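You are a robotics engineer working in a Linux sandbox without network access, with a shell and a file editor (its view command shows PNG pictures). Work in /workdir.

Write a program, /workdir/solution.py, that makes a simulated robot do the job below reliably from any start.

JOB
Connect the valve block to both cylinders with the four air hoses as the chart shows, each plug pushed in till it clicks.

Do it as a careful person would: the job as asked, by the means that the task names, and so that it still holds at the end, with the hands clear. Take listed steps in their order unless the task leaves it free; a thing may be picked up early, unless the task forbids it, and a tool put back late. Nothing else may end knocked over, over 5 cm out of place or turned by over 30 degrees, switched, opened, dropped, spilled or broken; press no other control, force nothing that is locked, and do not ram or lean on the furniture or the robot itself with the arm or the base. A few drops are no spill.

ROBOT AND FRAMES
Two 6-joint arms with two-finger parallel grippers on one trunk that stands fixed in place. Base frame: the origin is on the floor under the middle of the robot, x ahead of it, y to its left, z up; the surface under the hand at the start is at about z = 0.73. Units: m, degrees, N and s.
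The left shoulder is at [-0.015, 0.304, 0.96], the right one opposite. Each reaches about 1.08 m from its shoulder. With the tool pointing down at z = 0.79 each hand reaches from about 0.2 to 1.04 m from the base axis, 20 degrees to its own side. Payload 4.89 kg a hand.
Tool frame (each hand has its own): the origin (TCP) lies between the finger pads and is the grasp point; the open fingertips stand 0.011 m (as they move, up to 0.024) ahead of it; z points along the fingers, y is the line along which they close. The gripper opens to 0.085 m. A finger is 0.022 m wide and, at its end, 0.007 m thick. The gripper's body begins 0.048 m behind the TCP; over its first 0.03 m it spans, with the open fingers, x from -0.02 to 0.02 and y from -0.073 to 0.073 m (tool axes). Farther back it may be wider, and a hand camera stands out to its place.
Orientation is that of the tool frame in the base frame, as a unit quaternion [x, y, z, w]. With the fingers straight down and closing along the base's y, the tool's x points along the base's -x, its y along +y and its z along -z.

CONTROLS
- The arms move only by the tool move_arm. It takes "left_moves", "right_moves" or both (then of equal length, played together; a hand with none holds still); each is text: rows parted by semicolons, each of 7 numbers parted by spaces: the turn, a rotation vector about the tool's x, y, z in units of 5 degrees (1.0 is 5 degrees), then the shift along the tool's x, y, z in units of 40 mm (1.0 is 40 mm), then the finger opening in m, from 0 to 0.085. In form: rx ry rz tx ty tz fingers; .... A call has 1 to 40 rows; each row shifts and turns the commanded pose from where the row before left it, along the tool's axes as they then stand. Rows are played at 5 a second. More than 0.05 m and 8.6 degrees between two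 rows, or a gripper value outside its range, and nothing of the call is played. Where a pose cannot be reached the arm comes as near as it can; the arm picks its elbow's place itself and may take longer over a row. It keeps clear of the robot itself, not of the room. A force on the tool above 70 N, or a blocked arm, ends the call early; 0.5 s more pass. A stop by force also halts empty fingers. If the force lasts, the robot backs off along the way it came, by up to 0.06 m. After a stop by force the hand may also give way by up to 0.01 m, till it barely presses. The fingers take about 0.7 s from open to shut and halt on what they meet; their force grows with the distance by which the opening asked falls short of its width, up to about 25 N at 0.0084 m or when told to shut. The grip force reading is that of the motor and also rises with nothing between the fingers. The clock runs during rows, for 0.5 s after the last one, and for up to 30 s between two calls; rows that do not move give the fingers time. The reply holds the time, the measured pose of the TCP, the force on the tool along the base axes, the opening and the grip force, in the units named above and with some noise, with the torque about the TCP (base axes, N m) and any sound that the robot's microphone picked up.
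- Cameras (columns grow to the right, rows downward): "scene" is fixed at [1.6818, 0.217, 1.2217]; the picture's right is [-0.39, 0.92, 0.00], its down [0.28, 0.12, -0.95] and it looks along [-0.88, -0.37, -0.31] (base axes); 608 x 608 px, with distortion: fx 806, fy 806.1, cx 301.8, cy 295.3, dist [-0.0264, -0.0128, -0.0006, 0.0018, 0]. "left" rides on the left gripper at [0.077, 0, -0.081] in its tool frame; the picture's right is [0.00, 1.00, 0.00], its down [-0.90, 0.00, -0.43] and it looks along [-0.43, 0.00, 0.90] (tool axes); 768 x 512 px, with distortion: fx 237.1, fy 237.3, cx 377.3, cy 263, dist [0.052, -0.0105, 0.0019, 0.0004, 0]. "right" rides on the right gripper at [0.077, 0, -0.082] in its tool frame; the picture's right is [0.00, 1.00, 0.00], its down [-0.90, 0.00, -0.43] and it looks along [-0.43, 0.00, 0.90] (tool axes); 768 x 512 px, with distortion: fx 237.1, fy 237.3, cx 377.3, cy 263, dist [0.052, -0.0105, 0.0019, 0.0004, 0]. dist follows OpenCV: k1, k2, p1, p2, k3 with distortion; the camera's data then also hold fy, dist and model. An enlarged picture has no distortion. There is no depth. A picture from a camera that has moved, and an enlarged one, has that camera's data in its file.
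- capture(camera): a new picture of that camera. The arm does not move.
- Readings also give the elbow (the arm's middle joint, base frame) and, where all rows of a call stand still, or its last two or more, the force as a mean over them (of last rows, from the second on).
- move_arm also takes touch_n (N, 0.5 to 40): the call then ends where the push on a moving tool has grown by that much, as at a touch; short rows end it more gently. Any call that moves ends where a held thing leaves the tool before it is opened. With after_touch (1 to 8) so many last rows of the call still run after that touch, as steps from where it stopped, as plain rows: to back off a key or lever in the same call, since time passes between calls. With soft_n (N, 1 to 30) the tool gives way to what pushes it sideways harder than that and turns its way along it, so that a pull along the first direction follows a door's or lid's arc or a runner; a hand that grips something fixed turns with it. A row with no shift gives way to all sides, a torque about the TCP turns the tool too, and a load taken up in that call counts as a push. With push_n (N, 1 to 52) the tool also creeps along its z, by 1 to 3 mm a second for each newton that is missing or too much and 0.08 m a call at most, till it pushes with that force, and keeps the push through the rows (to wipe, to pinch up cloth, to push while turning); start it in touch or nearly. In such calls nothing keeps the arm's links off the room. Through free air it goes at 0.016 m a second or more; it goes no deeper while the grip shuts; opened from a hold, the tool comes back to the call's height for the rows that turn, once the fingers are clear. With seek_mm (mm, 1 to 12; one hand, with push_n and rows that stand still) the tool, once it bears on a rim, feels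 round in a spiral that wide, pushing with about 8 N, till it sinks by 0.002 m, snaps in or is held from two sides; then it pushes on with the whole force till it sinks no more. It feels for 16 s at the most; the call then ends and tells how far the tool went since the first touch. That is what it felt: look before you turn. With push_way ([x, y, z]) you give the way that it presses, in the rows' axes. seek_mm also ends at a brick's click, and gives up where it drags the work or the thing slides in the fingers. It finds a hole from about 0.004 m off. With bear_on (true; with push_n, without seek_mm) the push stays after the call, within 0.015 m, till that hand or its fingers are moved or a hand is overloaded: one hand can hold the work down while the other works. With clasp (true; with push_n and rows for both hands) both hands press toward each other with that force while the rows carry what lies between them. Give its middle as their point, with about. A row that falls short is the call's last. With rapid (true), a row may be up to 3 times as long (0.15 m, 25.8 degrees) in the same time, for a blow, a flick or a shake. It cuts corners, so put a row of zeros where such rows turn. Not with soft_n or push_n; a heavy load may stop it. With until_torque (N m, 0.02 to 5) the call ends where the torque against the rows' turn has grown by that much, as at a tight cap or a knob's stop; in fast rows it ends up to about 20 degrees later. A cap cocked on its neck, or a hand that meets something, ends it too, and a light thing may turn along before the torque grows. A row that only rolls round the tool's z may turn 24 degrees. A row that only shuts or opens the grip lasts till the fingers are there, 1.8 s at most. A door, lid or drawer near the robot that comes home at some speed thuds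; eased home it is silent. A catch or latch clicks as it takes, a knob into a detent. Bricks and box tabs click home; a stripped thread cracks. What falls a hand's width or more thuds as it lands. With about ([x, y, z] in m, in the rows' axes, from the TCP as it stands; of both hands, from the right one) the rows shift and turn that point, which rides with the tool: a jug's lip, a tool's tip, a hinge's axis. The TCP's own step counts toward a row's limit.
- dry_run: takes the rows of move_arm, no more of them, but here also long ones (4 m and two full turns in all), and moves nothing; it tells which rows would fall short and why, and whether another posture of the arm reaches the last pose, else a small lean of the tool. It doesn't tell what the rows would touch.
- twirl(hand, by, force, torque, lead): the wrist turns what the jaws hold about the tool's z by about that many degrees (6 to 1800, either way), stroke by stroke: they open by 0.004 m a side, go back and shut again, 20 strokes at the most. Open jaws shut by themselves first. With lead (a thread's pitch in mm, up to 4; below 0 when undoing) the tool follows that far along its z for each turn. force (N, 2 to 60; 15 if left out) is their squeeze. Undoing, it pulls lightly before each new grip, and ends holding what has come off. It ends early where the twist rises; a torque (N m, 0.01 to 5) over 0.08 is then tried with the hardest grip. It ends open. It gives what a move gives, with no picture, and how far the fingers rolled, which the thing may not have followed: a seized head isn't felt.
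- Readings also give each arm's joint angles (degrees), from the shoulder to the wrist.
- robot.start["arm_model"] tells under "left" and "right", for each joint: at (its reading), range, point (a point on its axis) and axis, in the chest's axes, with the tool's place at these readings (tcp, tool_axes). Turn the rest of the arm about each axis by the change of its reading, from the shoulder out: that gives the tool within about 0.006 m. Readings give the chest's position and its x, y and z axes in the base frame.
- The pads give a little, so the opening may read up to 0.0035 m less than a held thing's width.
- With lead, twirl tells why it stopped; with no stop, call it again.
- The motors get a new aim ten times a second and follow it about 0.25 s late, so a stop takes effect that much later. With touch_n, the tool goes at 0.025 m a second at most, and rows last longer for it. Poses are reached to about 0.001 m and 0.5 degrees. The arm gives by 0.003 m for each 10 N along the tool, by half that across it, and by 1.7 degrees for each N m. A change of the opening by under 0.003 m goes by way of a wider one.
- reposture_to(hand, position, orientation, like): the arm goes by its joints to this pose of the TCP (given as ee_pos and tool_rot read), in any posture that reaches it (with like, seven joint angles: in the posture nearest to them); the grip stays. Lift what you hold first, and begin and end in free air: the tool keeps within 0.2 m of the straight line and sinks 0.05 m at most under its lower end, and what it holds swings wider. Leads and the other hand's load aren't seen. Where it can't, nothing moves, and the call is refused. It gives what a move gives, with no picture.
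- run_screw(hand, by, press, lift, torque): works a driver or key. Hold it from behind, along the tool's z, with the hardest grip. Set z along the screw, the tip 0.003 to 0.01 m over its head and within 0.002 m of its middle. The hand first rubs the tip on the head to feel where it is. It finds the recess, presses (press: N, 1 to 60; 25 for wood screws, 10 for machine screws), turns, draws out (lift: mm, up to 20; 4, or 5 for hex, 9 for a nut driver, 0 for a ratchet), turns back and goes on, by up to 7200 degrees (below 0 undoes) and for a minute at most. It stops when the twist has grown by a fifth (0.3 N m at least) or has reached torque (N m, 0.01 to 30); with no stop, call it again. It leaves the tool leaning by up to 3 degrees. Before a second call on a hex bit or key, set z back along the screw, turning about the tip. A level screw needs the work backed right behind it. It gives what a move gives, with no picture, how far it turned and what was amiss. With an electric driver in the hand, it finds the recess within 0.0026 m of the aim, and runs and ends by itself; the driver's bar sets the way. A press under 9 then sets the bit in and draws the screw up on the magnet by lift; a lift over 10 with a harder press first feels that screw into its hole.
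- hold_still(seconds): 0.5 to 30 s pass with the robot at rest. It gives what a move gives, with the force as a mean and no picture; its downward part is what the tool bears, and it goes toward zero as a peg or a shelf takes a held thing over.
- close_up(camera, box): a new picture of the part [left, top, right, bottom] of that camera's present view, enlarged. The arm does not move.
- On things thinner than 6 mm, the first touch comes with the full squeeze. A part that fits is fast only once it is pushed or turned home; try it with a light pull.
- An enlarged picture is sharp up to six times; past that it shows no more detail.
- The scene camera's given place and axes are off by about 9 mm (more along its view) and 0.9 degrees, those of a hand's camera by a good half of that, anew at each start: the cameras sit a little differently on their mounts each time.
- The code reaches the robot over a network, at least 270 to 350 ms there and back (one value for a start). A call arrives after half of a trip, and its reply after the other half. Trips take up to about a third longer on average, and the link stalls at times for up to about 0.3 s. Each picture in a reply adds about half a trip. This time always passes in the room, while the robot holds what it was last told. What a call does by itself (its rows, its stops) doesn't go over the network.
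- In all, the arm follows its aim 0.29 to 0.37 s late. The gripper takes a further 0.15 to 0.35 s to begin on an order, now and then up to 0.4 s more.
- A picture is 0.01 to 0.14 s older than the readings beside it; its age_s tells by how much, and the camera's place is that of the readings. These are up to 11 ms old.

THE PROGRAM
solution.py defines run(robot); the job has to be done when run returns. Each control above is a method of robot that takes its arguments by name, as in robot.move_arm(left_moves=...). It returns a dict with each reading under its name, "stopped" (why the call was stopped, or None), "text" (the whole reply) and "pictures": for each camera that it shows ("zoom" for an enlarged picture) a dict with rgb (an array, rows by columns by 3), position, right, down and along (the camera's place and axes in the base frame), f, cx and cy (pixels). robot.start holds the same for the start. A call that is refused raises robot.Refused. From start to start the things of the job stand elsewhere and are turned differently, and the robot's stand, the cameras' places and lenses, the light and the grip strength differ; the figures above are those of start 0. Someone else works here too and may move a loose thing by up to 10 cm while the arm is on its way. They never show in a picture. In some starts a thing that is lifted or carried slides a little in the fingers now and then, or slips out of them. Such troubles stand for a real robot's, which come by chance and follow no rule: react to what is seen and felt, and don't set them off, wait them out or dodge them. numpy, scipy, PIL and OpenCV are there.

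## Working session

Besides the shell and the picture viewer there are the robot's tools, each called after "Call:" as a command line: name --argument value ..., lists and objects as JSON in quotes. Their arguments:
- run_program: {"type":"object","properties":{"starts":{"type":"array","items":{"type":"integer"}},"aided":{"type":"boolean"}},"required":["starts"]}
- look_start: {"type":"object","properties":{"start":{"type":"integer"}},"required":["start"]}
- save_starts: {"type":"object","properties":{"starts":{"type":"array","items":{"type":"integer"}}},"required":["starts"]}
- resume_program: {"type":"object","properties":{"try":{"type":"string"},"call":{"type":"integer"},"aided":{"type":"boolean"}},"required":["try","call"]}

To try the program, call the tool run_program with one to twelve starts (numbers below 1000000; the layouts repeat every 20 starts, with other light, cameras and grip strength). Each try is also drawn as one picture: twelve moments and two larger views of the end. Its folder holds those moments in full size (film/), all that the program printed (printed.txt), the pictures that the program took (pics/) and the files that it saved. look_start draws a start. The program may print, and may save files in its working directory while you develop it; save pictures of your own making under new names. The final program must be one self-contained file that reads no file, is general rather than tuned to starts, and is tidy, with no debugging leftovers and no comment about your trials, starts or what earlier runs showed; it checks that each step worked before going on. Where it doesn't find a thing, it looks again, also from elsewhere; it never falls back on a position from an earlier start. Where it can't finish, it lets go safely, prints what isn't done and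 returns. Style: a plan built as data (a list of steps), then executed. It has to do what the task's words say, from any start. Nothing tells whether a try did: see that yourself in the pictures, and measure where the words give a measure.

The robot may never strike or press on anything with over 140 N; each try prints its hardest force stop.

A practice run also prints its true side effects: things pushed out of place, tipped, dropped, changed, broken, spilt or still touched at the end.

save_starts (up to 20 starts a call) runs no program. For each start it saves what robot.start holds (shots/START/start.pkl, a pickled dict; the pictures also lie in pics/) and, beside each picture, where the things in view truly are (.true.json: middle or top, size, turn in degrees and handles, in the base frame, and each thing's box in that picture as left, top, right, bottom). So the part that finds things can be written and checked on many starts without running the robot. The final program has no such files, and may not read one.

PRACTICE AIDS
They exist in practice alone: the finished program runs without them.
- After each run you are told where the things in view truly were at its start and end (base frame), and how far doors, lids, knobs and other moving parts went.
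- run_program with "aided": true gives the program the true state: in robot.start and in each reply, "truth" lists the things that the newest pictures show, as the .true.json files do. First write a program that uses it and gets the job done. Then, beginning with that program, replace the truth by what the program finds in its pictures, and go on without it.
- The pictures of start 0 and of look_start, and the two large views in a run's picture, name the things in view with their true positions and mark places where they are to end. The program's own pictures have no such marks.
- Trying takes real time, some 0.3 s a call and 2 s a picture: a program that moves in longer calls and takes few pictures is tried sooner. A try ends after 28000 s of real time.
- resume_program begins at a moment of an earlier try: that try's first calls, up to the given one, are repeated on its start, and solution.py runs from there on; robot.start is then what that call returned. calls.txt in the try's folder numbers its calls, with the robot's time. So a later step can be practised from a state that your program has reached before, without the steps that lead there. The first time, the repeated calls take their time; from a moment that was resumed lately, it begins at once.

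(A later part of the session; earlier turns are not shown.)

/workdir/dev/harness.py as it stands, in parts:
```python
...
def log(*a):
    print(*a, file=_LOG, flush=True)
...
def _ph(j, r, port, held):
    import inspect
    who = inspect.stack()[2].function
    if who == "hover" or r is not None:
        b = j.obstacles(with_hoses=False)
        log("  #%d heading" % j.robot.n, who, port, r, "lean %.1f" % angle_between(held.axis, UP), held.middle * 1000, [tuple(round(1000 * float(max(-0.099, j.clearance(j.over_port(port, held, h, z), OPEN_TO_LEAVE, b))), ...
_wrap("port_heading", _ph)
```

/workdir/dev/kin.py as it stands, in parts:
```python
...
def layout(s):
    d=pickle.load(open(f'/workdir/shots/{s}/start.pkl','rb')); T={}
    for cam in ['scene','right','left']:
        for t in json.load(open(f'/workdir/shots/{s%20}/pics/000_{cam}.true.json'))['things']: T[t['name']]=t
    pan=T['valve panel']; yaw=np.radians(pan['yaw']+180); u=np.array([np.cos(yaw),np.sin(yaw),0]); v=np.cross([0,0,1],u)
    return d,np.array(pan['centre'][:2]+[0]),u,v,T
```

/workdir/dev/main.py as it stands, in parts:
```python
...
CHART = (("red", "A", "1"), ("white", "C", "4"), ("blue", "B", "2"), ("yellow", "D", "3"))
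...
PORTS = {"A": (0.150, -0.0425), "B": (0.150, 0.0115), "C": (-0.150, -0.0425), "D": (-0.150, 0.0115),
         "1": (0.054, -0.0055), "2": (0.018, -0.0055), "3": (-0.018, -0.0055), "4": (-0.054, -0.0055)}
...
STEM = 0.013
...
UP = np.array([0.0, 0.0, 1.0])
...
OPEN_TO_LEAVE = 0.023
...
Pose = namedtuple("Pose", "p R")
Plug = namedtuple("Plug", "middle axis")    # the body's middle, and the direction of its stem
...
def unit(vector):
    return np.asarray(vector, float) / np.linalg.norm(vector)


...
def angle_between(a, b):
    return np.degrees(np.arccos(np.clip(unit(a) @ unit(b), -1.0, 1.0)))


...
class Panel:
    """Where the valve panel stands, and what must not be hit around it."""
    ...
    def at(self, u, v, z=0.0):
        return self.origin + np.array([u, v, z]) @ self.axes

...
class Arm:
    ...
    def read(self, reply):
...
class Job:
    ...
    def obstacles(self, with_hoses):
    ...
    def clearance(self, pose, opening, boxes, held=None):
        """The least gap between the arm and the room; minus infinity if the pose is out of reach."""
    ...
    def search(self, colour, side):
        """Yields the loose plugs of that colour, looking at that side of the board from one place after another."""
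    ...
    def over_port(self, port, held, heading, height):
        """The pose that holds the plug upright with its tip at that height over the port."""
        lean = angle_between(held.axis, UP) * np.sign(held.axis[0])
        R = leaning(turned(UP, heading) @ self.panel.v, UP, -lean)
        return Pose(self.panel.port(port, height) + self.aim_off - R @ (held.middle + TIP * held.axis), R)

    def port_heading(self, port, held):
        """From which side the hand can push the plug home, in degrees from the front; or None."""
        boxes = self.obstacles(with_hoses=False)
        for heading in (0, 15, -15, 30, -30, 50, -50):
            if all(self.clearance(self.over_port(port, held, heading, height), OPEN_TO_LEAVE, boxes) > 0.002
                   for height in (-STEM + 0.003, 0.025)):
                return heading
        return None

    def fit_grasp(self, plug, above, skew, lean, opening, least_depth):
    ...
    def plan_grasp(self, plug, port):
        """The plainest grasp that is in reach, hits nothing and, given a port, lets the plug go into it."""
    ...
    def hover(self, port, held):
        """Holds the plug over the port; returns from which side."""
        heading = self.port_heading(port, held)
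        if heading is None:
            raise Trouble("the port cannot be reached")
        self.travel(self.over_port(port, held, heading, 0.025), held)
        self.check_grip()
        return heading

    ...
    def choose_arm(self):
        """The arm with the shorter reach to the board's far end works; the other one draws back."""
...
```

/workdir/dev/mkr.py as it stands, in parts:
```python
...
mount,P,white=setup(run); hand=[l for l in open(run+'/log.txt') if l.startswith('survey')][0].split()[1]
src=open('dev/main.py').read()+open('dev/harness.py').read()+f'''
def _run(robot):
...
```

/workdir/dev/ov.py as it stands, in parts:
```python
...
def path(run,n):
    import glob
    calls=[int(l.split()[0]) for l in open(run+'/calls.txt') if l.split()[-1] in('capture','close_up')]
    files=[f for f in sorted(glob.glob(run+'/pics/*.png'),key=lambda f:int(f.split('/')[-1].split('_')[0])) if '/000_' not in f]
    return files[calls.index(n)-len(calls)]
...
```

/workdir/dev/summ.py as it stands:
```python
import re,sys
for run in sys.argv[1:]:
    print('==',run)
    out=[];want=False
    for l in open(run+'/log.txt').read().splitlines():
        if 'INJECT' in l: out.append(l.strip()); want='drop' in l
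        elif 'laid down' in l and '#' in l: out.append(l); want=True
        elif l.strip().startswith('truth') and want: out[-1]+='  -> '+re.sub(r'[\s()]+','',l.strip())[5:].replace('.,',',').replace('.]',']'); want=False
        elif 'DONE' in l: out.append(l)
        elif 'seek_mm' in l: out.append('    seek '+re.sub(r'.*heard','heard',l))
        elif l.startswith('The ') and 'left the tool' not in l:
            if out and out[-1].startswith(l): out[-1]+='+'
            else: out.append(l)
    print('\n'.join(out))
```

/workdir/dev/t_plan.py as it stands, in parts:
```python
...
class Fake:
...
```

Call:
run_program --starts '[904565,819240,3000,3005,3020,3025,3040,3045]' --aided true

```text
start 904565: the program ran to its end; ended at 394 s after 176 calls; force stops 0; side effects: none; picture: runs/028_start904565/film.png
truly, at the start (base frame, m): red air hose middle [0.821, -0.241, 0.744]; red hose plug middle [0.956, -0.238, 0.747], turned 116.0 degrees; red hose plug middle [0.686, -0.244, 0.747], turned -101.0 degrees; blue air hose middle [0.82, -0.196, 0.744]; blue hose plug middle [0.955, -0.193, 0.747], turned -99.0 degrees; blue hose plug middle [0.684, -0.199, 0.747], turned 129.0 degrees; yellow air hose middle [0.46, -0.204, 0.744]; yellow hose plug middle [0.596, -0.201, 0.747], turned 141.0 degrees; yellow hose plug middle [0.325, -0.208, 0.747], turned -99.0 degrees; white air hose middle [0.461, -0.249, 0.744]; white hose plug middle [0.597, -0.246, 0.747], turned -94.0 degrees; white hose plug middle [0.326, -0.253, 0.747], turned 106.0 degrees; hose chart middle [0.589, -0.515, 0.903], turned -178.0 degrees; valve panel middle [0.644, -0.351, 0.762], turned -179.0 degrees; hose kit board middle [0.642, -0.293, 0.735],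 turned -179.0 degrees
truly, at the end (base frame, m): red air hose middle [0.772, -0.358, 0.839]; red hose plug middle [0.795, -0.389, 0.794], turned -85.0 degrees; red hose plug middle [0.698, -0.355, 0.794], turned 137.0 degrees; blue air hose middle [0.741, -0.328, 0.831]; blue hose plug middle [0.794, -0.335, 0.794], turned -88.0 degrees; blue hose plug middle [0.662, -0.356, 0.794], turned 138.0 degrees; yellow air hose middle [0.565, -0.352, 0.861]; yellow hose plug middle [0.626, -0.356, 0.794], turned -44.0 degrees; yellow hose plug middle [0.494, -0.343, 0.794], turned 91.0 degrees; white air hose middle [0.552, -0.381, 0.864]; white hose plug middle [0.59, -0.357, 0.794], turned -21.0 degrees; white hose plug middle [0.495, -0.397, 0.794], turned 92.0 degrees; hose kit board middle [0.642, -0.293, 0.735], turned -179.0 degrees; valve panel middle [0.644, -0.351, 0.762], turned -179.0 degrees; hose chart middle [0.589, -0.515, 0.903], turned -178.0 degrees
All four hoses are connected.
calls 176 sim 394 s real 639 s

start 819240: the program ran to its end; ended at 403 s after 177 calls; force stops 0; side effects: none; picture: runs/028_start819240/film.png
truly, at the start (base frame, m): red air hose middle [0.825, -0.243, 0.744]; red hose plug middle [0.961, -0.238, 0.747], turned 116.0 degrees; red hose plug middle [0.69, -0.248, 0.747], turned -100.0 degrees; blue air hose middle [0.824, -0.198, 0.744]; blue hose plug middle [0.959, -0.193, 0.747], turned -99.0 degrees; blue hose plug middle [0.688, -0.203, 0.747], turned 130.0 degrees; yellow air hose middle [0.464, -0.211, 0.744]; yellow hose plug middle [0.599, -0.206, 0.747], turned 142.0 degrees; yellow hose plug middle [0.328, -0.216, 0.747], turned -99.0 degrees; white air hose middle [0.465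, -0.256, 0.744]; white hose plug middle [0.601, -0.251, 0.747], turned -93.0 degrees; white hose plug middle [0.33, -0.261, 0.747], turned 107.0 degrees; hose chart middle [0.604, -0.535, 0.903], turned 180.0 degrees; valve panel middle [0.649, -0.356, 0.762], turned -178.0 degrees; hose kit board middle [0.647, -0.298, 0.735], turned -178.0 degrees
truly, at the end (base frame, m): red air hose middle [0.775, -0.359, 0.846]; red hose plug middle [0.801, -0.392, 0.794], turned -85.0 degrees; red hose plug middle [0.704, -0.359, 0.794], turned 137.0 degrees; blue air hose middle [0.743, -0.329, 0.845]; blue hose plug middle [0.799, -0.338, 0.794], turned -88.0 degrees; blue hose plug middle [0.668, -0.36, 0.794], turned 177.0 degrees; yellow air hose middle [0.571, -0.359, 0.861]; yellow hose plug middle [0.632, -0.361, 0.794], turned -44.0 degrees; yellow hose plug middle [0.5, -0.349, 0.794], turned 92.0 degrees; white air hose middle [0.554, -0.389, 0.861]; white hose plug middle [0.596, -0.363, 0.794], turned -27.0 degrees; white hose plug middle [0.501, -0.403, 0.794], turned 93.0 degrees; hose kit board middle [0.647, -0.298, 0.735], turned -178.0 degrees; valve panel middle [0.65, -0.356, 0.762], turned -178.0 degrees; hose chart middle [0.604, -0.535, 0.903], turned 180.0 degrees
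All four hoses are connected.
calls 177 sim 402 s real 663 s

start 3000: the program ran to its end; ended at 391 s after 179 calls; force stops 0; side effects: none; picture: runs/028_start3000/film.png
truly, at the start (base frame, m): red air hose middle [0.825, -0.243, 0.744]; red hose plug middle [0.961, -0.238, 0.747], turned 116.0 degrees; red hose plug middle [0.69, -0.248, 0.747], turned -100.0 degrees; blue air hose middle [0.824, -0.198, 0.744]; blue hose plug middle [0.959, -0.193, 0.747], turned -99.0 degrees; blue hose plug middle [0.688, -0.203, 0.747], turned 130.0 degrees; yellow air hose middle [0.464, -0.211, 0.744]; yellow hose plug middle [0.599, -0.206, 0.747], turned 142.0 degrees; yellow hose plug middle [0.328, -0.216, 0.747], turned -99.0 degrees; white air hose middle [0.465, -0.256, 0.744]; white hose plug middle [0.601, -0.251, 0.747], turned -93.0 degrees; white hose plug middle [0.33, -0.261, 0.747], turned 107.0 degrees; hose chart middle [0.604, -0.535, 0.903], turned 180.0 degrees; valve panel middle [0.649, -0.355, 0.762], turned -178.0 degrees; hose kit board middle [0.647, -0.297, 0.735], turned -178.0 degrees
truly, at the end (base frame, m): red air hose middle [0.778, -0.363, 0.833]; red hose plug middle [0.801, -0.392, 0.794], turned -88.0 degrees; red hose plug middle [0.704, -0.358, 0.794], turned 141.0 degrees; blue air hose middle [0.744, -0.33, 0.836]; blue hose plug middle [0.799, -0.338, 0.794], turned -85.0 degrees; blue hose plug middle [0.668, -0.36, 0.794], turned 137.0 degrees; yellow air hose middle [0.57, -0.358, 0.861]; yellow hose plug middle [0.632, -0.361, 0.794], turned -43.0 degrees; yellow hose plug middle [0.499, -0.349, 0.794], turned 94.0 degrees; white air hose middle [0.557, -0.386, 0.864]; white hose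 plug middle [0.596, -0.362, 0.794], turned -32.0 degrees; white hose plug middle [0.501, -0.403, 0.794], turned 96.0 degrees; hose kit board middle [0.647, -0.297, 0.735], turned -178.0 degrees; valve panel middle [0.649, -0.355, 0.762], turned -178.0 degrees; hose chart middle [0.604, -0.535, 0.903], turned 180.0 degrees
All four hoses are connected.
calls 179 sim 391 s real 661 s

start 3005: the program ran to its end; ended at 450 s after 193 calls; force stops 0; side effects: none; picture: runs/028_start3005/film.png
truly, at the start (base frame, m): red air hose middle [0.821, -0.241, 0.744]; red hose plug middle [0.956, -0.238, 0.747], turned 116.0 degrees; red hose plug middle [0.686, -0.244, 0.747], turned -101.0 degrees; blue air hose middle [0.82, -0.196, 0.744]; blue hose plug middle [0.955, -0.193, 0.747], turned -99.0 degrees; blue hose plug middle [0.684, -0.199, 0.747], turned 129.0 degrees; yellow air hose middle [0.46, -0.204, 0.744]; yellow hose plug middle [0.596, -0.201, 0.747], turned 141.0 degrees; yellow hose plug middle [0.325, -0.208, 0.747], turned -99.0 degrees; white air hose middle [0.461, -0.249, 0.744]; white hose plug middle [0.597, -0.246, 0.747], turned -94.0 degrees; white hose plug middle [0.326, -0.253, 0.747], turned 106.0 degrees; hose chart middle [0.589, -0.515, 0.903], turned -178.0 degrees; valve panel middle [0.644, -0.351, 0.762], turned -179.0 degrees; hose kit board middle [0.642, -0.293, 0.735], turned -179.0 degrees
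truly, at the end (base frame, m): red air hose middle [0.766, -0.356, 0.852]; red hose plug middle [0.795, -0.389, 0.794], turned -88.0 degrees; red hose plug middle [0.698, -0.355, 0.794], turned 137.0 degrees; blue air hose middle [0.74, -0.327, 0.837]; blue hose plug middle [0.793, -0.335, 0.794], turned -89.0 degrees; blue hose plug middle [0.662, -0.356, 0.794], turned 154.0 degrees; yellow air hose middle [0.564, -0.353, 0.861]; yellow hose plug middle [0.626, -0.356, 0.794], turned -55.0 degrees; yellow hose plug middle [0.493, -0.343, 0.794], turned 93.0 degrees; white air hose middle [0.551, -0.381, 0.864]; white hose plug middle [0.59, -0.357, 0.794], turned -40.0 degrees; white hose plug middle [0.495, -0.397, 0.794], turned 93.0 degrees; hose kit board middle [0.642, -0.293, 0.735], turned -179.0 degrees; valve panel middle [0.644, -0.351, 0.762], turned -179.0 degrees; hose chart middle [0.589, -0.515, 0.903], turned -178.0 degrees
All four hoses are connected.
calls 193 sim 450 s real 726 s

start 3020: the program ran to its end; ended at 1025 s after 422 calls; force stops 0; side effects: none; picture: runs/028_start3020/film.png
truly, at the start (base frame, m): red air hose middle [0.825, -0.243, 0.744]; red hose plug middle [0.961, -0.238, 0.747], turned 116.0 degrees; red hose plug middle [0.69, -0.248, 0.747], turned -100.0 degrees; blue air hose middle [0.824, -0.198, 0.744]; blue hose plug middle [0.959, -0.193, 0.747], turned -99.0 degrees; blue hose plug middle [0.688, -0.203, 0.747], turned 130.0 degrees; yellow air hose middle [0.464, -0.211, 0.744]; yellow hose plug middle [0.599, -0.206, 0.747], turned 142.0 degrees; yellow hose plug middle [0.328, -0.216, 0.747], turned -99.0 degrees; white air hose middle [0.465, -0.256, 0.744]; white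 hose plug middle [0.601, -0.251, 0.747], turned -93.0 degrees; white hose plug middle [0.33, -0.261, 0.747], turned 107.0 degrees; hose chart middle [0.604, -0.535, 0.903], turned 180.0 degrees; valve panel middle [0.649, -0.355, 0.762], turned -178.0 degrees; hose kit board middle [0.647, -0.297, 0.735], turned -178.0 degrees
truly, at the end (base frame, m): red air hose middle [0.777, -0.362, 0.836]; red hose plug middle [0.801, -0.392, 0.794], turned -87.0 degrees; red hose plug middle [0.704, -0.358, 0.794], turned 138.0 degrees; blue air hose middle [0.746, -0.331, 0.832]; blue hose plug middle [0.799, -0.338, 0.794], turned -89.0 degrees; blue hose plug middle [0.668, -0.36, 0.794], turned 139.0 degrees; yellow air hose middle [0.569, -0.325, 0.811]; yellow hose plug middle [0.619, -0.238, 0.75], turned -29.0 degrees; yellow hose plug middle [0.499, -0.349, 0.794], turned 93.0 degrees; white air hose middle [0.558, -0.386, 0.864]; white hose plug middle [0.596, -0.362, 0.794], turned -24.0 degrees; white hose plug middle [0.501, -0.403, 0.794], turned 93.0 degrees; hose kit board middle [0.647, -0.297, 0.735], turned -178.0 degrees; valve panel middle [0.65, -0.355, 0.762], turned -178.0 degrees; hose chart middle [0.604, -0.535, 0.903], turned 180.0 degrees
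Not done: yellow hose in port 3
calls 422 sim 1025 s real 1465 s

start 3025: the program ran to its end; ended at 423 s after 178 calls; force stops 0; side effects: none; picture: runs/028_start3025/film.png
truly, at the start (base frame, m): red air hose middle [0.821, -0.241, 0.744]; red hose plug middle [0.956, -0.238, 0.747], turned 116.0 degrees; red hose plug middle [0.686, -0.244, 0.747], turned -101.0 degrees; blue air hose middle [0.82, -0.196, 0.744]; blue hose plug middle [0.955, -0.193, 0.747], turned -99.0 degrees; blue hose plug middle [0.684, -0.199, 0.747], turned 129.0 degrees; yellow air hose middle [0.46, -0.204, 0.744]; yellow hose plug middle [0.596, -0.201, 0.747], turned 141.0 degrees; yellow hose plug middle [0.325, -0.208, 0.747], turned -99.0 degrees; white air hose middle [0.461, -0.249, 0.744]; white hose plug middle [0.597, -0.246, 0.747], turned -94.0 degrees; white hose plug middle [0.326, -0.253, 0.747], turned 106.0 degrees; hose chart middle [0.589, -0.515, 0.903], turned -178.0 degrees; valve panel middle [0.644, -0.351, 0.762], turned -179.0 degrees; hose kit board middle [0.642, -0.293, 0.735], turned -179.0 degrees
truly, at the end (base frame, m): red air hose middle [0.76, -0.359, 0.86]; red hose plug middle [0.795, -0.39, 0.794], turned -87.0 degrees; red hose plug middle [0.698, -0.355, 0.794], turned -177.0 degrees; blue air hose middle [0.737, -0.325, 0.842]; blue hose plug middle [0.794, -0.336, 0.794], turned -87.0 degrees; blue hose plug middle [0.662, -0.355, 0.794], turned 137.0 degrees; yellow air hose middle [0.564, -0.352, 0.861]; yellow hose plug middle [0.626, -0.357, 0.794], turned -58.0 degrees; yellow hose plug middle [0.494, -0.343, 0.794], turned 93.0 degrees; white air hose middle [0.552, -0.381, 0.864]; white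 hose plug middle [0.59, -0.357, 0.794], turned -28.0 degrees; white hose plug middle [0.495, -0.397, 0.794], turned 92.0 degrees; hose kit board middle [0.642, -0.293, 0.735], turned -179.0 degrees; valve panel middle [0.644, -0.351, 0.762], turned -179.0 degrees; hose chart middle [0.589, -0.515, 0.903], turned -178.0 degrees
All four hoses are connected.
calls 178 sim 423 s real 716 s

start 3040: the program ran to its end; ended at 393 s after 176 calls; force stops 0; side effects: none; picture: runs/028_start3040/film.png
truly, at the start (base frame, m): red air hose middle [0.825, -0.243, 0.744]; red hose plug middle [0.961, -0.238, 0.747], turned 116.0 degrees; red hose plug middle [0.69, -0.248, 0.747], turned -100.0 degrees; blue air hose middle [0.824, -0.198, 0.744]; blue hose plug middle [0.959, -0.193, 0.747], turned -99.0 degrees; blue hose plug middle [0.688, -0.203, 0.747], turned 130.0 degrees; yellow air hose middle [0.464, -0.211, 0.744]; yellow hose plug middle [0.599, -0.206, 0.747], turned 142.0 degrees; yellow hose plug middle [0.328, -0.216, 0.747], turned -99.0 degrees; white air hose middle [0.465, -0.256, 0.744]; white hose plug middle [0.601, -0.251, 0.747], turned -93.0 degrees; white hose plug middle [0.33, -0.261, 0.747], turned 107.0 degrees; hose chart middle [0.604, -0.535, 0.903], turned 180.0 degrees; valve panel middle [0.649, -0.355, 0.762], turned -178.0 degrees; hose kit board middle [0.647, -0.297, 0.735], turned -178.0 degrees
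truly, at the end (base frame, m): red air hose middle [0.778, -0.362, 0.836]; red hose plug middle [0.801, -0.392, 0.794], turned -85.0 degrees; red hose plug middle [0.704, -0.358, 0.794], turned 138.0 degrees; blue air hose middle [0.746, -0.33, 0.834]; blue hose plug middle [0.799, -0.338, 0.793], turned -86.0 degrees; blue hose plug middle [0.668, -0.36, 0.794], turned 138.0 degrees; yellow air hose middle [0.571, -0.358, 0.861]; yellow hose plug middle [0.632, -0.361, 0.793], turned -44.0 degrees; yellow hose plug middle [0.5, -0.349, 0.794], turned 93.0 degrees; white air hose middle [0.558, -0.386, 0.864]; white hose plug middle [0.596, -0.362, 0.794], turned -20.0 degrees; white hose plug middle [0.501, -0.403, 0.794], turned 93.0 degrees; hose kit board middle [0.647, -0.297, 0.735], turned -178.0 degrees; valve panel middle [0.65, -0.355, 0.762], turned -178.0 degrees; hose chart middle [0.604, -0.535, 0.903], turned 180.0 degrees
All four hoses are connected.
calls 176 sim 393 s real 658 s

start 3045: the program ran to its end; ended at 381 s after 176 calls; force stops 0; side effects: none; picture: runs/028_start3045/film.png
truly, at the start (base frame, m): red air hose middle [0.821, -0.241, 0.744]; red hose plug middle [0.956, -0.238, 0.747], turned 116.0 degrees; red hose plug middle [0.686, -0.244, 0.747], turned -101.0 degrees; blue air hose middle [0.82, -0.196, 0.744]; blue hose plug middle [0.955, -0.193, 0.747], turned -99.0 degrees; blue hose plug middle [0.684, -0.199, 0.747], turned 129.0 degrees; yellow air hose middle [0.46, -0.204, 0.744]; yellow hose plug middle [0.596, -0.201, 0.747], turned 141.0 degrees; yellow hose plug middle [0.325, -0.208, 0.747], turned -99.0 degrees; white air hose middle [0.461, -0.249, 0.744]; white hose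 plug middle [0.597, -0.246, 0.747], turned -94.0 degrees; white hose plug middle [0.326, -0.253, 0.747], turned 106.0 degrees; hose chart middle [0.589, -0.515, 0.903], turned -178.0 degrees; valve panel middle [0.644, -0.351, 0.762], turned -179.0 degrees; hose kit board middle [0.642, -0.293, 0.735], turned -179.0 degrees
truly, at the end (base frame, m): red air hose middle [0.772, -0.359, 0.84]; red hose plug middle [0.795, -0.389, 0.794], turned -90.0 degrees; red hose plug middle [0.698, -0.355, 0.794], turned 139.0 degrees; blue air hose middle [0.737, -0.326, 0.839]; blue hose plug middle [0.793, -0.335, 0.794], turned -88.0 degrees; blue hose plug middle [0.662, -0.356, 0.794], turned 136.0 degrees; yellow air hose middle [0.564, -0.351, 0.861]; yellow hose plug middle [0.625, -0.356, 0.794], turned -41.0 degrees; yellow hose plug middle [0.493, -0.342, 0.794], turned 92.0 degrees; white air hose middle [0.552, -0.381, 0.864]; white hose plug middle [0.59, -0.357, 0.793], turned -22.0 degrees; white hose plug middle [0.495, -0.396, 0.794], turned 94.0 degrees; hose kit board middle [0.642, -0.293, 0.735], turned -179.0 degrees; valve panel middle [0.644, -0.351, 0.762], turned -179.0 degrees; hose chart middle [0.589, -0.515, 0.903], turned -178.0 degrees
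All four hoses are connected.
calls 176 sim 380 s real 634 s
```

```bash
cd /workdir; sed -n '/DONE yellow D/,$p' runs/028_start3020/log.txt | grep -v " track \|truth" | cut -c1-210 | head -48; echo; python3 dev/summ.py runs/028_start3020 runs/028_start3005 | grep -v DONE; for s in 904565 3000 3005 3025 3040 3045 819240; do echo $s; grep "heading hover [23]" runs/028_start$s/log.txt | cut -c1-200; done
```

```text
#151 t=352 DONE yellow D aim [-1.6 -1.7]
  #155 loose yellow ['[-17. 125. -33.]']
  #156 look [-16.2 125.1 -33.9] ax[ 21  91 -36] err[ 2.9  1.1 -1.1] ang 2 tilt 69/70 misfit 0.4 hose 0.59
  #158 look [-17.  125.2 -32.9] ax[ 19  92 -34] err[ 2.1  1.1 -0.1] ang 2 tilt 70/70 misfit 0.5 hose 0.57
  #158 heading plan_grasp 3 -15 lean 51.0 [ 0.4  0.  22.6] [(1.9, 11.4), (-1.0, 10.4), (2.0, 12.8), (-4.1, 10.4), (-2.5, 12.8)]
  #158 heading plan_grasp 3 -15 lean 51.0 [ 0.4  0.  22.6] [(1.9, 11.4), (-1.0, 10.4), (2.0, 12.8), (-4.1, 10.4), (-2.5, 12.8)]
  #160 look [-17.1 124.8 -32.9] ax[ 19  92 -34] err[ 2.   0.8 -0.1] ang 2 tilt 70/70 misfit 0.5 hose 0.51
  #160 heading plan_grasp 3 -15 lean 51.0 [ 0.4 -0.  22.6] [(1.9, 11.4), (-1.0, 10.4), (2.0, 12.8), (-4.1, 10.4), (-2.5, 12.8)]
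  #162 look [-17.1 124.7 -33. ] ax[ 19  92 -34] err[ 2.   0.6 -0.2] ang 2 tilt 70/70 misfit 0.6 hose 0.48
  #162 heading plan_grasp 3 -15 lean 51.0 [ 0.4 -0.  22.6] [(1.9, 11.4), (-1.0, 10.4), (2.0, 12.8), (-4.1, 10.4), (-2.5, 12.8)]
  #163 grasp lean 39 roll 8 open 0.030
  #165 took [ 0.8  0.  22.6] lean 51.1 w 0.0140
  #166 heading hover 3 None lean 51.1 [ 0.8  0.  22.6] [(1.9, 11.6), (-1.1, 10.7), (1.9, 13.1), (-4.0, 10.7), (-2.4, 13.1)]
  #169 laid down
  #171 TROUBLE in plug_in the port cannot be reached
The yellow plug for port 3: the port cannot be reached.
  #175 loose yellow ['[-23. 123. -34.]']
  #176 look [-21.9 122.2 -35. ] ax[ 19  92 -34] err[ 3.1  1.  -2.1] ang 3 tilt 70/72 misfit 0.4 hose 0.59
  #178 look [-23.1 122.4 -33.2] ax[ 17  93 -31] err[ 1.9  1.2 -0.3] ang 2 tilt 72/72 misfit 0.5 hose 0.57
  #178 heading plan_grasp 3 -15 lean 51.0 [ 0.4  0.  22.6] [(1.9, 11.4), (-1.0, 10.4), (2.0, 12.8), (-4.1, 10.4), (-2.5, 12.8)]
  #178 heading plan_grasp 3 -15 lean 51.0 [ 0.4  0.  22.6] [(1.9, 11.4), (-1.0, 10.4), (2.0, 12.8), (-4.1, 10.4), (-2.5, 12.8)]
  #180 look [-23.3 122.1 -33.2] ax[ 17  93 -31] err[ 1.8  0.9 -0.3] ang 2 tilt 72/72 misfit 0.5 hose 0.53
  #180 heading plan_grasp 3 -15 lean 51.0 [ 0.4  0.  22.6] [(1.9, 11.4), (-1.0, 10.4), (2.0, 12.8), (-4.1, 10.4), (-2.5, 12.8)]
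  #182 look [-23.2 122.  -33.3] ax[ 17  93 -31] err[ 1.8  0.8 -0.4] ang 2 tilt 72/72 misfit 0.5 hose 0.50
  #182 heading plan_grasp 3 -15 lean 51.0 [ 0.4  0.  22.6] [(1.9, 11.4), (-1.0, 10.4), (2.0, 12.8), (-4.1, 10.4), (-2.5, 12.8)]
  #183 grasp lean 39 roll 24 open 0.030
  #185 took [-1.6 -0.  22.5] lean 50.8 w 0.0151
  #186 heading hover 3 None lean 50.8 [-1.6 -0.  22.5] [(1.9, 10.4), (-1.1, 9.1), (1.8, 11.5), (-4.5, 8.8), (-1.8, 11.4)]
  #189 laid down
  #191 TROUBLE in plug_in the port cannot be reached
The yellow plug for port 3: the port cannot be reached.
  #195 loose yellow ['[-23. 117. -34.]']
  #196 look [-22.1 116.3 -34.3] ax[ 24  91 -34] err[ 3.3  1.1 -1.4] ang 4 tilt 70/72 misfit 0.5 hose 0.59
  #198 look [-22.9 116.3 -33.4] ax[ 22  92 -31] err[ 2.6  1.1 -0.5] ang 2 tilt 72/72 misfit 0.5 hose 0.58
  #200 look [-22.9 116.  -33.5] ax[ 22  92 -31] err[ 2.6  0.8 -0.5] ang 2 tilt 72/72 misfit 0.6 hose 0.53
  #200 grasp lean 30 roll 0 open 0.030
  #202 took [ 1.5  0.  21. ] lean 60.0 w 0.0139
  #205 laid down
  #211 loose yellow ['[-25. 120. -34.]']
  #212 look [-24.1 119.7 -34.6] ax[ 23  92 -33] err[ 3.3  0.5 -1.6] ang 4 tilt 71/72 misfit 0.4 hose 0.60
  #214 look [-25.  119.7 -33.4] ax[ 22  92 -31] err[ 2.3  0.5 -0.4] ang 2 tilt 72/72 misfit 0.5 hose 0.58
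  #216 loose yellow ['[-25. 120. -34.]']
  #216 loose yellow ['[-25. 120. -33.]']
  #218 loose yellow ['[-25. 120. -33.]']
  #218 loose yellow ['[-25. 120. -33.]']
  #218 loose yellow ['[-25. 120. -34.]']
  #220 loose yellow []
  #220 loose yellow []

== runs/028_start3020
    seek heard: snap [[-0.0012, 0.0015, -0.0098]] F [-0.8, -1.1, 4.0]
    seek heard: snap [[-0.0004, 0.0006, -0.0069]] F [-0.5, 0.2, 0.1]
    seek heard: snap [[0.0, 0.0009, -0.009]] F [-1.4, -1.6, 3.8]
    seek heard: snap [[0.0001, 0.0009, -0.009]] F [-0.5, -0.3, 2.2]
    seek heard: snap [[0.0, 0.0012, -0.0098]] F [-0.9, -1.5, 2.1]
  #169 laid down
The yellow plug for port 3: the port cannot be reached.  -> [[-25,121,-33],[18,94,-28],[-152,11,14],[0,-4,-100]]
  #189 laid down
The yellow plug for port 3: the port cannot be reached.  -> [[-25,115,-33],[23,93,-28],[-152,11,14],[0,-4,-100]]
  #205 laid down  -> [[-27,119,-33],[22,94,-27],[-153,12,14],[0,-4,-100]]
The yellow plug for port 3: no loose plug is in reach.
  #237 laid down
The yellow plug for port 3: the port cannot be reached.  -> [[-26,116,-33],[27,92,-28],[-153,12,14],[0,0,-100]]
  #253 laid down  -> [[-39,158,-33],[36,86,-37],[-153,12,14],[0,0,-100]]
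  #270 laid down
The yellow plug for port 3: the port cannot be reached.  -> [[-26,116,-33],[27,91,-32],[-153,12,14],[0,0,-100]]
  #287 laid down
The yellow plug for port 3: the port cannot be reached.  -> [[-27,115,-33],[22,93,-28],[-152,11,14],[0,0,-100]]
The yellow plug for port 3: no loose plug is in reach.+
  #335 laid down  -> [[-30,138,-33],[30,88,-36],[-152,11,14],[0,0,-100]]
  #352 laid down
The yellow plug for port 3: the port cannot be reached.  -> [[-27,116,-33],[22,93,-28],[-152,11,14],[0,0,-100]]
  #369 laid down
The yellow plug for port 3: the port cannot be reached.  -> [[-28,114,-33],[22,93,-28],[-152,11,14],[0,0,-100]]
  #385 laid down  -> [[-28,117,-33],[22,93,-28],[-152,11,14],[0,0,-100]]
  #402 laid down
The yellow plug for port 3: the port cannot be reached.  -> [[-29,114,-33],[22,93,-28],[-152,11,14],[0,0,-100]]
The yellow plug for port 3: no loose plug is in reach.
== runs/028_start3005
  #166 laid down
The yellow plug for port 3: the port cannot be reached.  -> [[-26,118,-33],[17,94,-28],[-149,11,14],[0,0,-100]]
904565
  #123 heading hover 2 0 lean 44.6 [-0.2  0.  22.6] [(4.2, 13.6), (4.7, 15.6), (1.6, 12.3), (7.4, 19.0), (-2.1, 12.0)]
  #163 heading hover 3 0 lean 57.6 [ 1.4  0.  20.4] [(2.5, 11.2), (-0.4, 10.7), (1.4, 11.8), (-3.0, 11.3), (-2.4, 12.2)]
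3000
  #126 heading hover 2 0 lean 44.8 [ 0.6 -0.  21. ] [(2.6, 11.9), (2.6, 13.6), (0.3, 11.0), (5.1, 16.8), (-2.3, 11.1)]
  #166 heading hover 3 0 lean 58.2 [ 2.5  0.  21.6] [(2.5, 12.0), (1.9, 13.1), (-0.1, 11.6), (-1.6, 13.5), (-3.2, 12.0)]
3005
  #123 heading hover 2 15 lean 44.7 [ 0.2  0.  22. ] [(1.9, 11.7), (2.2, 13.5), (-0.6, 10.7), (4.9, 16.9), (-3.2, 10.5)]
  #163 heading hover 3 None lean 50.9 [-0.4 -0.  25.2] [(2.0, 12.4), (1.9, 12.9), (-0.7, 10.9), (-2.2, 12.4), (-3.2, 10.5)]
  #180 heading hover 3 15 lean 65.1 [ 1.1 -0.  24.2] [(2.0, 11.2), (2.0, 12.2), (-0.7, 10.3), (-1.6, 12.3), (-3.9, 10.5)]
3025
  #123 heading hover 2 0 lean 45.1 [-0.2  0.  22.5] [(5.7, 14.4), (6.2, 16.8), (3.0, 13.3), (8.8, 20.1), (-1.7, 13.1)]
  #165 heading hover 3 -15 lean 51.0 [-2.   0.  25.2] [(1.1, 11.0), (-1.5, 9.3), (2.6, 12.6), (-4.5, 8.8), (-1.8, 11.9)]
3040
  #123 heading hover 2 0 lean 45.1 [ 0.2  0.  21.5] [(3.7, 12.8), (3.9, 14.6), (1.2, 11.7), (6.4, 17.8), (-2.3, 11.6)]
  #163 heading hover 3 0 lean 57.9 [ 2.1 -0.  22.1] [(2.8, 12.2), (0.0, 11.6), (1.5, 12.7), (-3.2, 12.0), (-1.7, 13.1)]
3045
  #123 heading hover 2 0 lean 44.8 [ 0.3  0.  21.1] [(3.2, 12.2), (3.3, 14.0), (0.8, 11.2), (5.8, 17.2), (-2.1, 11.2)]
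  #163 heading hover 3 0 lean 50.9 [ 0.4 -0.  22.6] [(3.3, 12.5), (0.9, 11.8), (0.4, 11.4), (-2.2, 11.7), (-2.7, 11.4)]
819240
  #124 heading hover 2 0 lean 45.2 [ 0.  0. 22.] [(4.5, 13.6), (4.8, 15.5), (1.9, 12.3), (7.4, 18.8), (-2.1, 12.2)]
  #164 heading hover 3 0 lean 58.1 [ 1.6 -0.  21.2] [(2.6, 11.6), (-0.0, 11.0), (1.4, 12.3), (-3.1, 11.5), (-2.3, 12.6)]
```

```bash
cd /workdir; python3 - <<'E'
p='dev/main.py'; s=open(p).read()
def rep(a,b):
    global s
    assert s.count(a)==1,(a,s.count(a)); s=s.replace(a,b)
rep('''    def port_heading(self, port, held):
        """From which side the hand can push the plug home, in degrees from the front; or None."""
        boxes = self.obstacles(with_hoses=False)
        for heading in (0, 15, -15, 30, -30, 50, -50):
            if all(self.clearance(self.over_port(port, held, heading, height), OPEN_TO_LEAVE, boxes) > 0.002
                   for height in (-STEM + 0.003, 0.025)):
                return heading
        return None
''','''    def port_heading(self, port, held, margins=(0.002,)):
        """From which side the hand can push the plug home, in degrees from the front; or None."""
        boxes = self.obstacles(with_hoses=False)
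        for margin, heading in itertools.product(margins, (0, 15, -15, 30, -30, 50, -50)):
            poses = (self.over_port(port, held, heading, height) for height in (-STEM + 0.003, 0.025))
            # What stands beside the port is as far from where it was seen as the port is.
            if all(self.clearance(Pose(p - self.aim_off, R), OPEN_TO_LEAVE, boxes) > margin for p, R in poses):
                return heading
        return None
''')
rep('''        heading = self.port_heading(port, held)
''','''        heading = self.port_heading(port, held, margins=(0.002, 0.001, 0.0))
''')
open(p,'w').write(s)
h=open('dev/harness.py').read()
h=h.replace('''    if who == "hover" or r is not None:''','''    if who == "hover":''').replace("j.clearance(j.over_port(port, held, h, z), OPEN_TO_LEAVE, b)","j.clearance(Pose(j.over_port(port, held, h, z).p - j.aim_off, j.over_port(port, held, h, z).R), OPEN_TO_LEAVE, b)")
open('dev/harness.py','w').write(h)
E
cat dev/t_plan.py; sed -n '/^#1[0-9][0-9] t=.* DONE blue 2/,$p' runs/028_start3020/log.txt | grep -c "loose yellow"; grep -h "grasp lean" runs/028_start30{00,25,40,45}/log.txt | cut -d' ' -f4- | sort | uniq -c
```

```text
import sys,time; sys.path.insert(0,'dev')
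import main; from main import *; from kin import layout,Kin,IDX
np.set_printoptions(precision=2,suppress=True,linewidth=160)
class Fake:
    class Refused(Exception): pass
    def __init__(s,d):
        s.start=d; s.st=dict(d); s.K={h:Kin(d,h) for h in ('left','right')}; s.q={h:s.K[h].at.copy() for h in s.K}; s.rows=0; s.bad=[]; s.tag=''; s.minlim=999
    def move_arm(s,**k):
        h='left' if 'left_moves' in k else 'right'
        p=np.array(s.st[h+'_ee_pos']); R=Rotation.from_quat(s.st[h+'_tool_rot']).as_matrix()
        for r in k[h+'_moves'].split(';'):
            r=np.array(r.split(),float); s.rows+=1
            assert np.linalg.norm(r[:3])*5<8.6 and np.linalg.norm(r[3:6])*.04<.05
            p=p+R@r[3:6]*.04; R=R@Rotation.from_rotvec(np.radians(r[:3]*5)).as_matrix()
            q=s.K[h].follow(p,R,s.q[h])
            if q is None: s.bad.append((s.tag,'ik')); continue
            if np.abs(q-s.q[h]).max()>0.45: s.bad.append((s.tag,'jump'))
            s.q[h]=q; m=np.degrees(np.minimum(q-s.K[h].lim[:,0],s.K[h].lim[:,1]-q)); s.minlim=min(s.minlim,m.min())
            if m.min()<0: s.bad.append((s.tag,'lim%d'%m.argmin()))
        s.st.update({h+'_ee_pos':p,h+'_tool_rot':Rotation.from_matrix(R).as_quat(),h+'_grip_width':max(r[6],.0145),'stopped':None,'heard':'snap'})
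        return dict(s.st)
for s in map(int,sys.argv[1:] or range(20)):
    d,c,u,v,T=layout(s); rb=Fake(d); t=time.time(); j=Job(rb); j.find_kit(); j.kit=j.panel=P=Panel(c+[0,0,.784],np.arctan2(u[1],u[0]))
    out=[]
    try:
        j.choose_arm(); j.arm.opening=.06; n=''
        for eye,h in SURVEY_VIEWS: n+='01'[j.visit(P.at(*eye),P.origin,h)]
        for sd in (1,-1):
            n+=' '
            for (a,b,z),(e,f) in SEARCH_VIEWS: n+='01'[j.visit(P.at(sd*a,b,z),P.at(sd*e,f,BOARD_TOP))]
        out.append(n)
        j.picture=lambda:None; j.track=lambda p:{}; j.push_home=lambda h:None; j.look_again=lambda c,p,o:(p,[Outline(p.middle+[0,0,.2],*[0]*6)])
        pg=j.plan_grasp
        for col,*ports in CHART:
            for k,port in enumerate(ports):
                rb.tag=port; sd=np.sign(PORTS[port][0]); vv=.106 if col in('red','white') else .151
                pl=Plug(P.at(sd*(.3125,.0485)[k],vv,-.037),P.u*sd*(1,-1)[k])
                j.loose_plugs=lambda *a:[(pl,[])]
                g=pg(pl,port); held=j.in_hand(g.pose,pl) if g else None
                out.append('%s:%s'%(port,'%.0f/%.0f/%.0f/%s'%(angle_between(g.pose.R[:,2],-g.above),angle_between(g.above,UP),90-angle_between(g.pose.R[:,1],pl.axis),j.port_heading(port,held)) if g else None))
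                j.plug_in(col,port)
        j.withdraw()
    except Trouble as e: out.append('TROUBLE %s'%e)
    print(s,j.arm.hand,*out,'rows',rb.rows,'lim %.0f'%rb.minlim,sorted(set(rb.bad)),'%.0fs'%(time.time()-t))
73
      2 grasp lean 25 roll 0 open 0.030
      4 grasp lean 32 roll 0 open 0.030
      4 grasp lean 39 roll 0 open 0.030
      1 grasp lean 39 roll 16 open 0.030
     21 grasp lean 45 roll 0 open 0.030
```

```bash
cd /workdir; sed -e 's/        pg=j.plan_grasp/        pg=j.plan_grasp; import os; j.aim_off=np.array(eval(os.environ["AIM"]))*0.001@P.axes/' -e 's/^\(\s*\)j.loose_plugs=lambda/\1if k: pl=Plug(P.at(sd*.022,.122,-.033),unit(np.array([-sd*.2,.92,-.33])@P.axes))\n\1j.loose_plugs=lambda/' dev/t_plan.py > dev/t_plan2.py; nproc; for a in "[0,0,0]" "[-3.5,-2,0]" "[3.5,3,0]"; do (AIM=$a OMP_NUM_THREADS=1 timeout 500 python3 dev/t_plan2.py 0 5 1 4 6 9 15 16 > "/tmp/plan_$a.txt" 2>&1 &) ; done; sleep 100; tail -n 20 /tmp/plan_*.txt | cut -c1-220
```

```text
2
==> /tmp/plan_[-3.5,-2,0].txt <==
0 right 11111111 111111 111111 A:45/3/-12/0 1:39/19/0/0 C:45/3/0/0 4:39/19/-6/0 B:45/3/-12/0 2:39/19/0/0 D:45/3/0/0 3:39/19/-6/0 rows 704 lim 5 [] 7s
5 right 11111111 111111 111111 A:45/3/-12/0 1:39/19/0/0 C:45/3/0/0 4:32/19/0/0 B:45/3/-12/0 2:39/19/0/0 D:45/3/0/0 3:32/19/0/0 rows 700 lim 6 [] 8s
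1 left 11111111 111111 111111 A:45/3/0/0 1:45/19/0/0 C:45/3/0/0 4:45/19/0/0 B:45/3/0/0 2:45/19/0/0 D:45/3/0/0 3:45/19/0/0 rows 608 lim 16 [] 6s
4 left 11111111 111111 111111 A:45/3/0/0 1:45/19/0/0 C:45/3/0/0 4:45/19/0/0 B:45/3/0/0 2:45/19/0/0 D:45/3/0/0 3:45/19/0/0 rows 610 lim 19 [] 6s
6 left 11111111 111111 111111 A:45/3/-0/0 1:45/19/0/0 C:45/3/0/0 4:45/19/0/0 B:45/3/-0/0 2:45/19/0/0 D:45/3/0/0 3:45/19/0/0 rows 608 lim 12 [] 6s
9 left 11111111 111111 111111 A:45/3/0/0 1:45/19/0/0 C:45/3/0/0 4:45/19/0/0 B:45/3/0/0 2:45/19/0/0 D:45/3/0/0 3:45/19/0/0 rows 611 lim 14 [] 6s
15 left 11111111 111111 111111 A:45/3/-0/0 1:45/19/0/0 C:45/3/0/0 4:45/19/0/0 B:45/3/-0/0 2:45/19/0/0 D:45/3/0/0 3:45/19/0/0 rows 612 lim 18 [] 6s
16 left 11111111 111111 111111 A:45/3/-0/0 1:45/19/0/0 C:45/3/0/0 4:45/19/0/0 B:45/3/-0/0 2:45/19/0/0 D:45/3/0/0 3:45/19/0/0 rows 611 lim 13 [] 6s

==> /tmp/plan_[0,0,0].txt <==
0 right 11111111 111111 111111 A:45/3/-12/0 1:39/19/0/0 C:45/3/0/0 4:39/19/-6/0 B:45/3/-12/0 2:39/19/0/0 D:45/3/0/0 3:39/19/-6/0 rows 702 lim 5 [] 7s
5 right 11111111 111111 111111 A:45/3/-12/0 1:39/19/0/0 C:45/3/0/0 4:32/19/0/0 B:45/3/-12/0 2:39/19/0/0 D:45/3/0/0 3:32/19/0/0 rows 700 lim 6 [] 8s
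1 left 11111111 111111 111111 A:45/3/0/0 1:45/19/0/0 C:45/3/0/0 4:45/19/0/0 B:45/3/0/0 2:45/19/0/0 D:45/3/0/0 3:45/19/0/0 rows 610 lim 16 [] 5s
4 left 11111111 111111 111111 A:45/3/0/0 1:45/19/0/0 C:45/3/0/0 4:45/19/0/0 B:45/3/0/0 2:45/19/0/0 D:45/3/0/0 3:45/19/0/0 rows 609 lim 19 [] 6s
6 left 11111111 111111 111111 A:45/3/-0/0 1:45/19/0/0 C:45/3/0/0 4:45/19/0/0 B:45/3/-0/0 2:45/19/0/0 D:45/3/0/0 3:45/19/0/0 rows 607 lim 12 [] 6s
9 left 11111111 111111 111111 A:45/3/0/0 1:45/19/0/0 C:45/3/0/0 4:45/19/0/0 B:45/3/0/0 2:45/19/0/0 D:45/3/0/0 3:45/19/0/0 rows 612 lim 14 [] 6s
15 left 11111111 111111 111111 A:45/3/-0/0 1:45/19/0/0 C:45/3/0/0 4:45/19/0/0 B:45/3/-0/0 2:45/19/0/0 D:45/3/0/0 3:45/19/0/0 rows 613 lim 18 [] 6s
16 left 11111111 111111 111111 A:45/3/-0/0 1:45/19/0/0 C:45/3/0/0 4:45/19/0/0 B:45/3/-0/0 2:45/19/0/0 D:45/3/0/0 3:45/19/0/0 rows 609 lim 13 [] 6s

==> /tmp/plan_[3.5,3,0].txt <==
0 right 11111111 111111 111111 A:45/3/-12/0 1:39/19/0/0 C:45/3/0/0 4:39/19/-6/0 B:45/3/-12/0 2:39/19/0/0 D:45/3/0/0 3:39/19/-6/0 rows 702 lim 5 [] 7s
5 right 11111111 111111 111111 A:45/3/-12/0 1:39/19/0/0 C:45/3/0/0 4:32/19/0/0 B:45/3/-12/0 2:39/19/0/0 D:45/3/0/0 3:32/19/0/0 rows 700 lim 6 [] 8s
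1 left 11111111 111111 111111 A:45/3/0/0 1:45/19/0/0 C:45/3/0/0 4:45/19/0/0 B:45/3/0/0 2:45/19/0/0 D:45/3/0/0 3:45/19/0/0 rows 608 lim 16 [] 6s
4 left 11111111 111111 111111 A:45/3/0/0 1:45/19/0/0 C:45/3/0/0 4:45/19/0/0 B:45/3/0/0 2:45/19/0/0 D:45/3/0/0 3:45/19/0/0 rows 609 lim 19 [] 6s
6 left 11111111 111111 111111 A:45/3/-0/0 1:45/19/0/0 C:45/3/0/0 4:45/19/0/0 B:45/3/-0/0 2:45/19/0/0 D:45/3/0/0 3:45/19/0/0 rows 608 lim 12 [] 7s
9 left 11111111 111111 111111 A:45/3/0/0 1:45/19/0/0 C:45/3/0/0 4:45/19/0/0 B:45/3/0/0 2:45/19/0/0 D:45/3/0/0 3:45/19/0/0 rows 613 lim 14 [] 6s
15 left 11111111 111111 111111 A:45/3/-0/0 1:45/19/0/0 C:45/3/0/0 4:45/19/0/0 B:45/3/-0/0 2:45/19/0/0 D:45/3/0/0 3:45/19/0/0 rows 611 lim 18 [] 6s
16 left 11111111 111111 111111 A:45/3/-0/0 1:45/19/0/0 C:45/3/0/0 4:45/19/0/0 B:45/3/-0/0 2:45/19/0/0 D:45/3/0/0 3:45/19/0/0 rows 610 lim 13 [] 6s
```

```bash
cd /workdir; python3 - <<'E'
import glob,re,numpy as np
# rest poses of second plugs seen in logs
rows={}
for f in glob.glob('runs/019*/log.txt')+glob.glob('runs/028*/log.txt')+glob.glob('runs/015*/log.txt'):
    last=None;done=[]
    for l in open(f):
        m=re.search(r'look \[(.*?)\] ax\[(.*?)\]',l)
        if m: last=[float(x) for x in (m[1]+' '+m[2]).split()]
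        m=re.search(r'DONE (\w+) (\w)',l)
        if m and m[2].isdigit(): rows.setdefault(m[2],[]).append(last)
for k,v in sorted(rows.items()):
    v=np.array(v); h=np.degrees(np.arctan2(v[:,3],v[:,4])); print(k,len(v),'u',v[:,0].min(),v[:,0].max(),'v',v[:,1].min(),v[:,1].max(),'z',v[:,2].min(),v[:,2].max(),'head',h.min().round(),h.max().round(),'az',v[:,5].min(),v[:,5].max())
E
cat > dev/t_feas.py <<'E'
import sys,time; sys.path.insert(0,'dev')
src=open('dev/t_plan.py').read().split('for s in map')[0]; exec(src)
r=np.random.default_rng(0)
for s in map(int,sys.argv[1:]):
    d,c,u,v,T=layout(s); rb=Fake(d); j=Job(rb); j.kit=j.panel=P=Panel(c+[0,0,.784],np.arctan2(u[1],u[0])); j.choose_arm(); out=[]
    for col,a,b in CHART:
        j.seated[a]=col; bad=[]; leans=[]
        for i in range(25):
            hd=np.radians(r.uniform(-70,70)); L=r.uniform(.14,.19); az=r.uniform(-.42,-.2)
            uu=PORTS[a][0]+np.sign(-PORTS[a][0])*r.uniform(-.03,.16); vv=r.uniform(.085,.16)
            pl=Plug(P.at(uu,vv,-.033),unit(np.array([np.sin(hd),np.cos(hd),az])@P.axes))
            g=j.plan_grasp(pl,b)
            if g is None: bad.append((round(uu*1000),round(vv*1000),round(np.degrees(hd))))
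            else: leans.append(round(angle_between(g.above,UP)))
        out.append('%s: bad %s maxroll %d'%(b,bad,max(leans))); j.seated[b]=col
    print(s,j.arm.hand,*out,flush=True)
E
(OMP_NUM_THREADS=1 timeout 550 python3 dev/t_feas.py 0 1 16 > /tmp/f1.txt 2>&1 &); OMP_NUM_THREADS=1 timeout 550 python3 dev/t_feas.py 5 4 15 > /tmp/f2.txt 2>&1; sleep 5; cat /tmp/f1.txt /tmp/f2.txt
```

```text
1 20 u 27.5 322.9 v 49.9 107.1 z -33.7 -30.5 head -54.0 49.0 az -42.0 -31.0
2 20 u 11.6 236.1 v 110.3 172.2 z -35.5 -32.2 head -61.0 3.0 az -49.0 -21.0
3 19 u -26.8 -16.4 v 117.9 127.3 z -34.2 -32.9 head 9.0 14.0 az -34.0 -31.0
4 20 u -88.9 -7.5 v 69.9 114.8 z -32.9 -29.6 head -16.0 28.0 az -51.0 -33.0
0 right 1: bad [] maxroll 23 4: bad [] maxroll 22 2: bad [] maxroll 22 3: bad [] maxroll 24
1 left 1: bad [] maxroll 22 4: bad [] maxroll 23 2: bad [] maxroll 23 3: bad [] maxroll 22
16 left 1: bad [] maxroll 25 4: bad [] maxroll 22 2: bad [] maxroll 23 3: bad [] maxroll 22
5 right 1: bad [] maxroll 23 4: bad [] maxroll 22 2: bad [] maxroll 22 3: bad [] maxroll 24
4 left 1: bad [] maxroll 22 4: bad [] maxroll 23 2: bad [] maxroll 23 3: bad [] maxroll 22
15 left 1: bad [] maxroll 25 4: bad [] maxroll 22 2: bad [] maxroll 23 3: bad [] maxroll 22
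```

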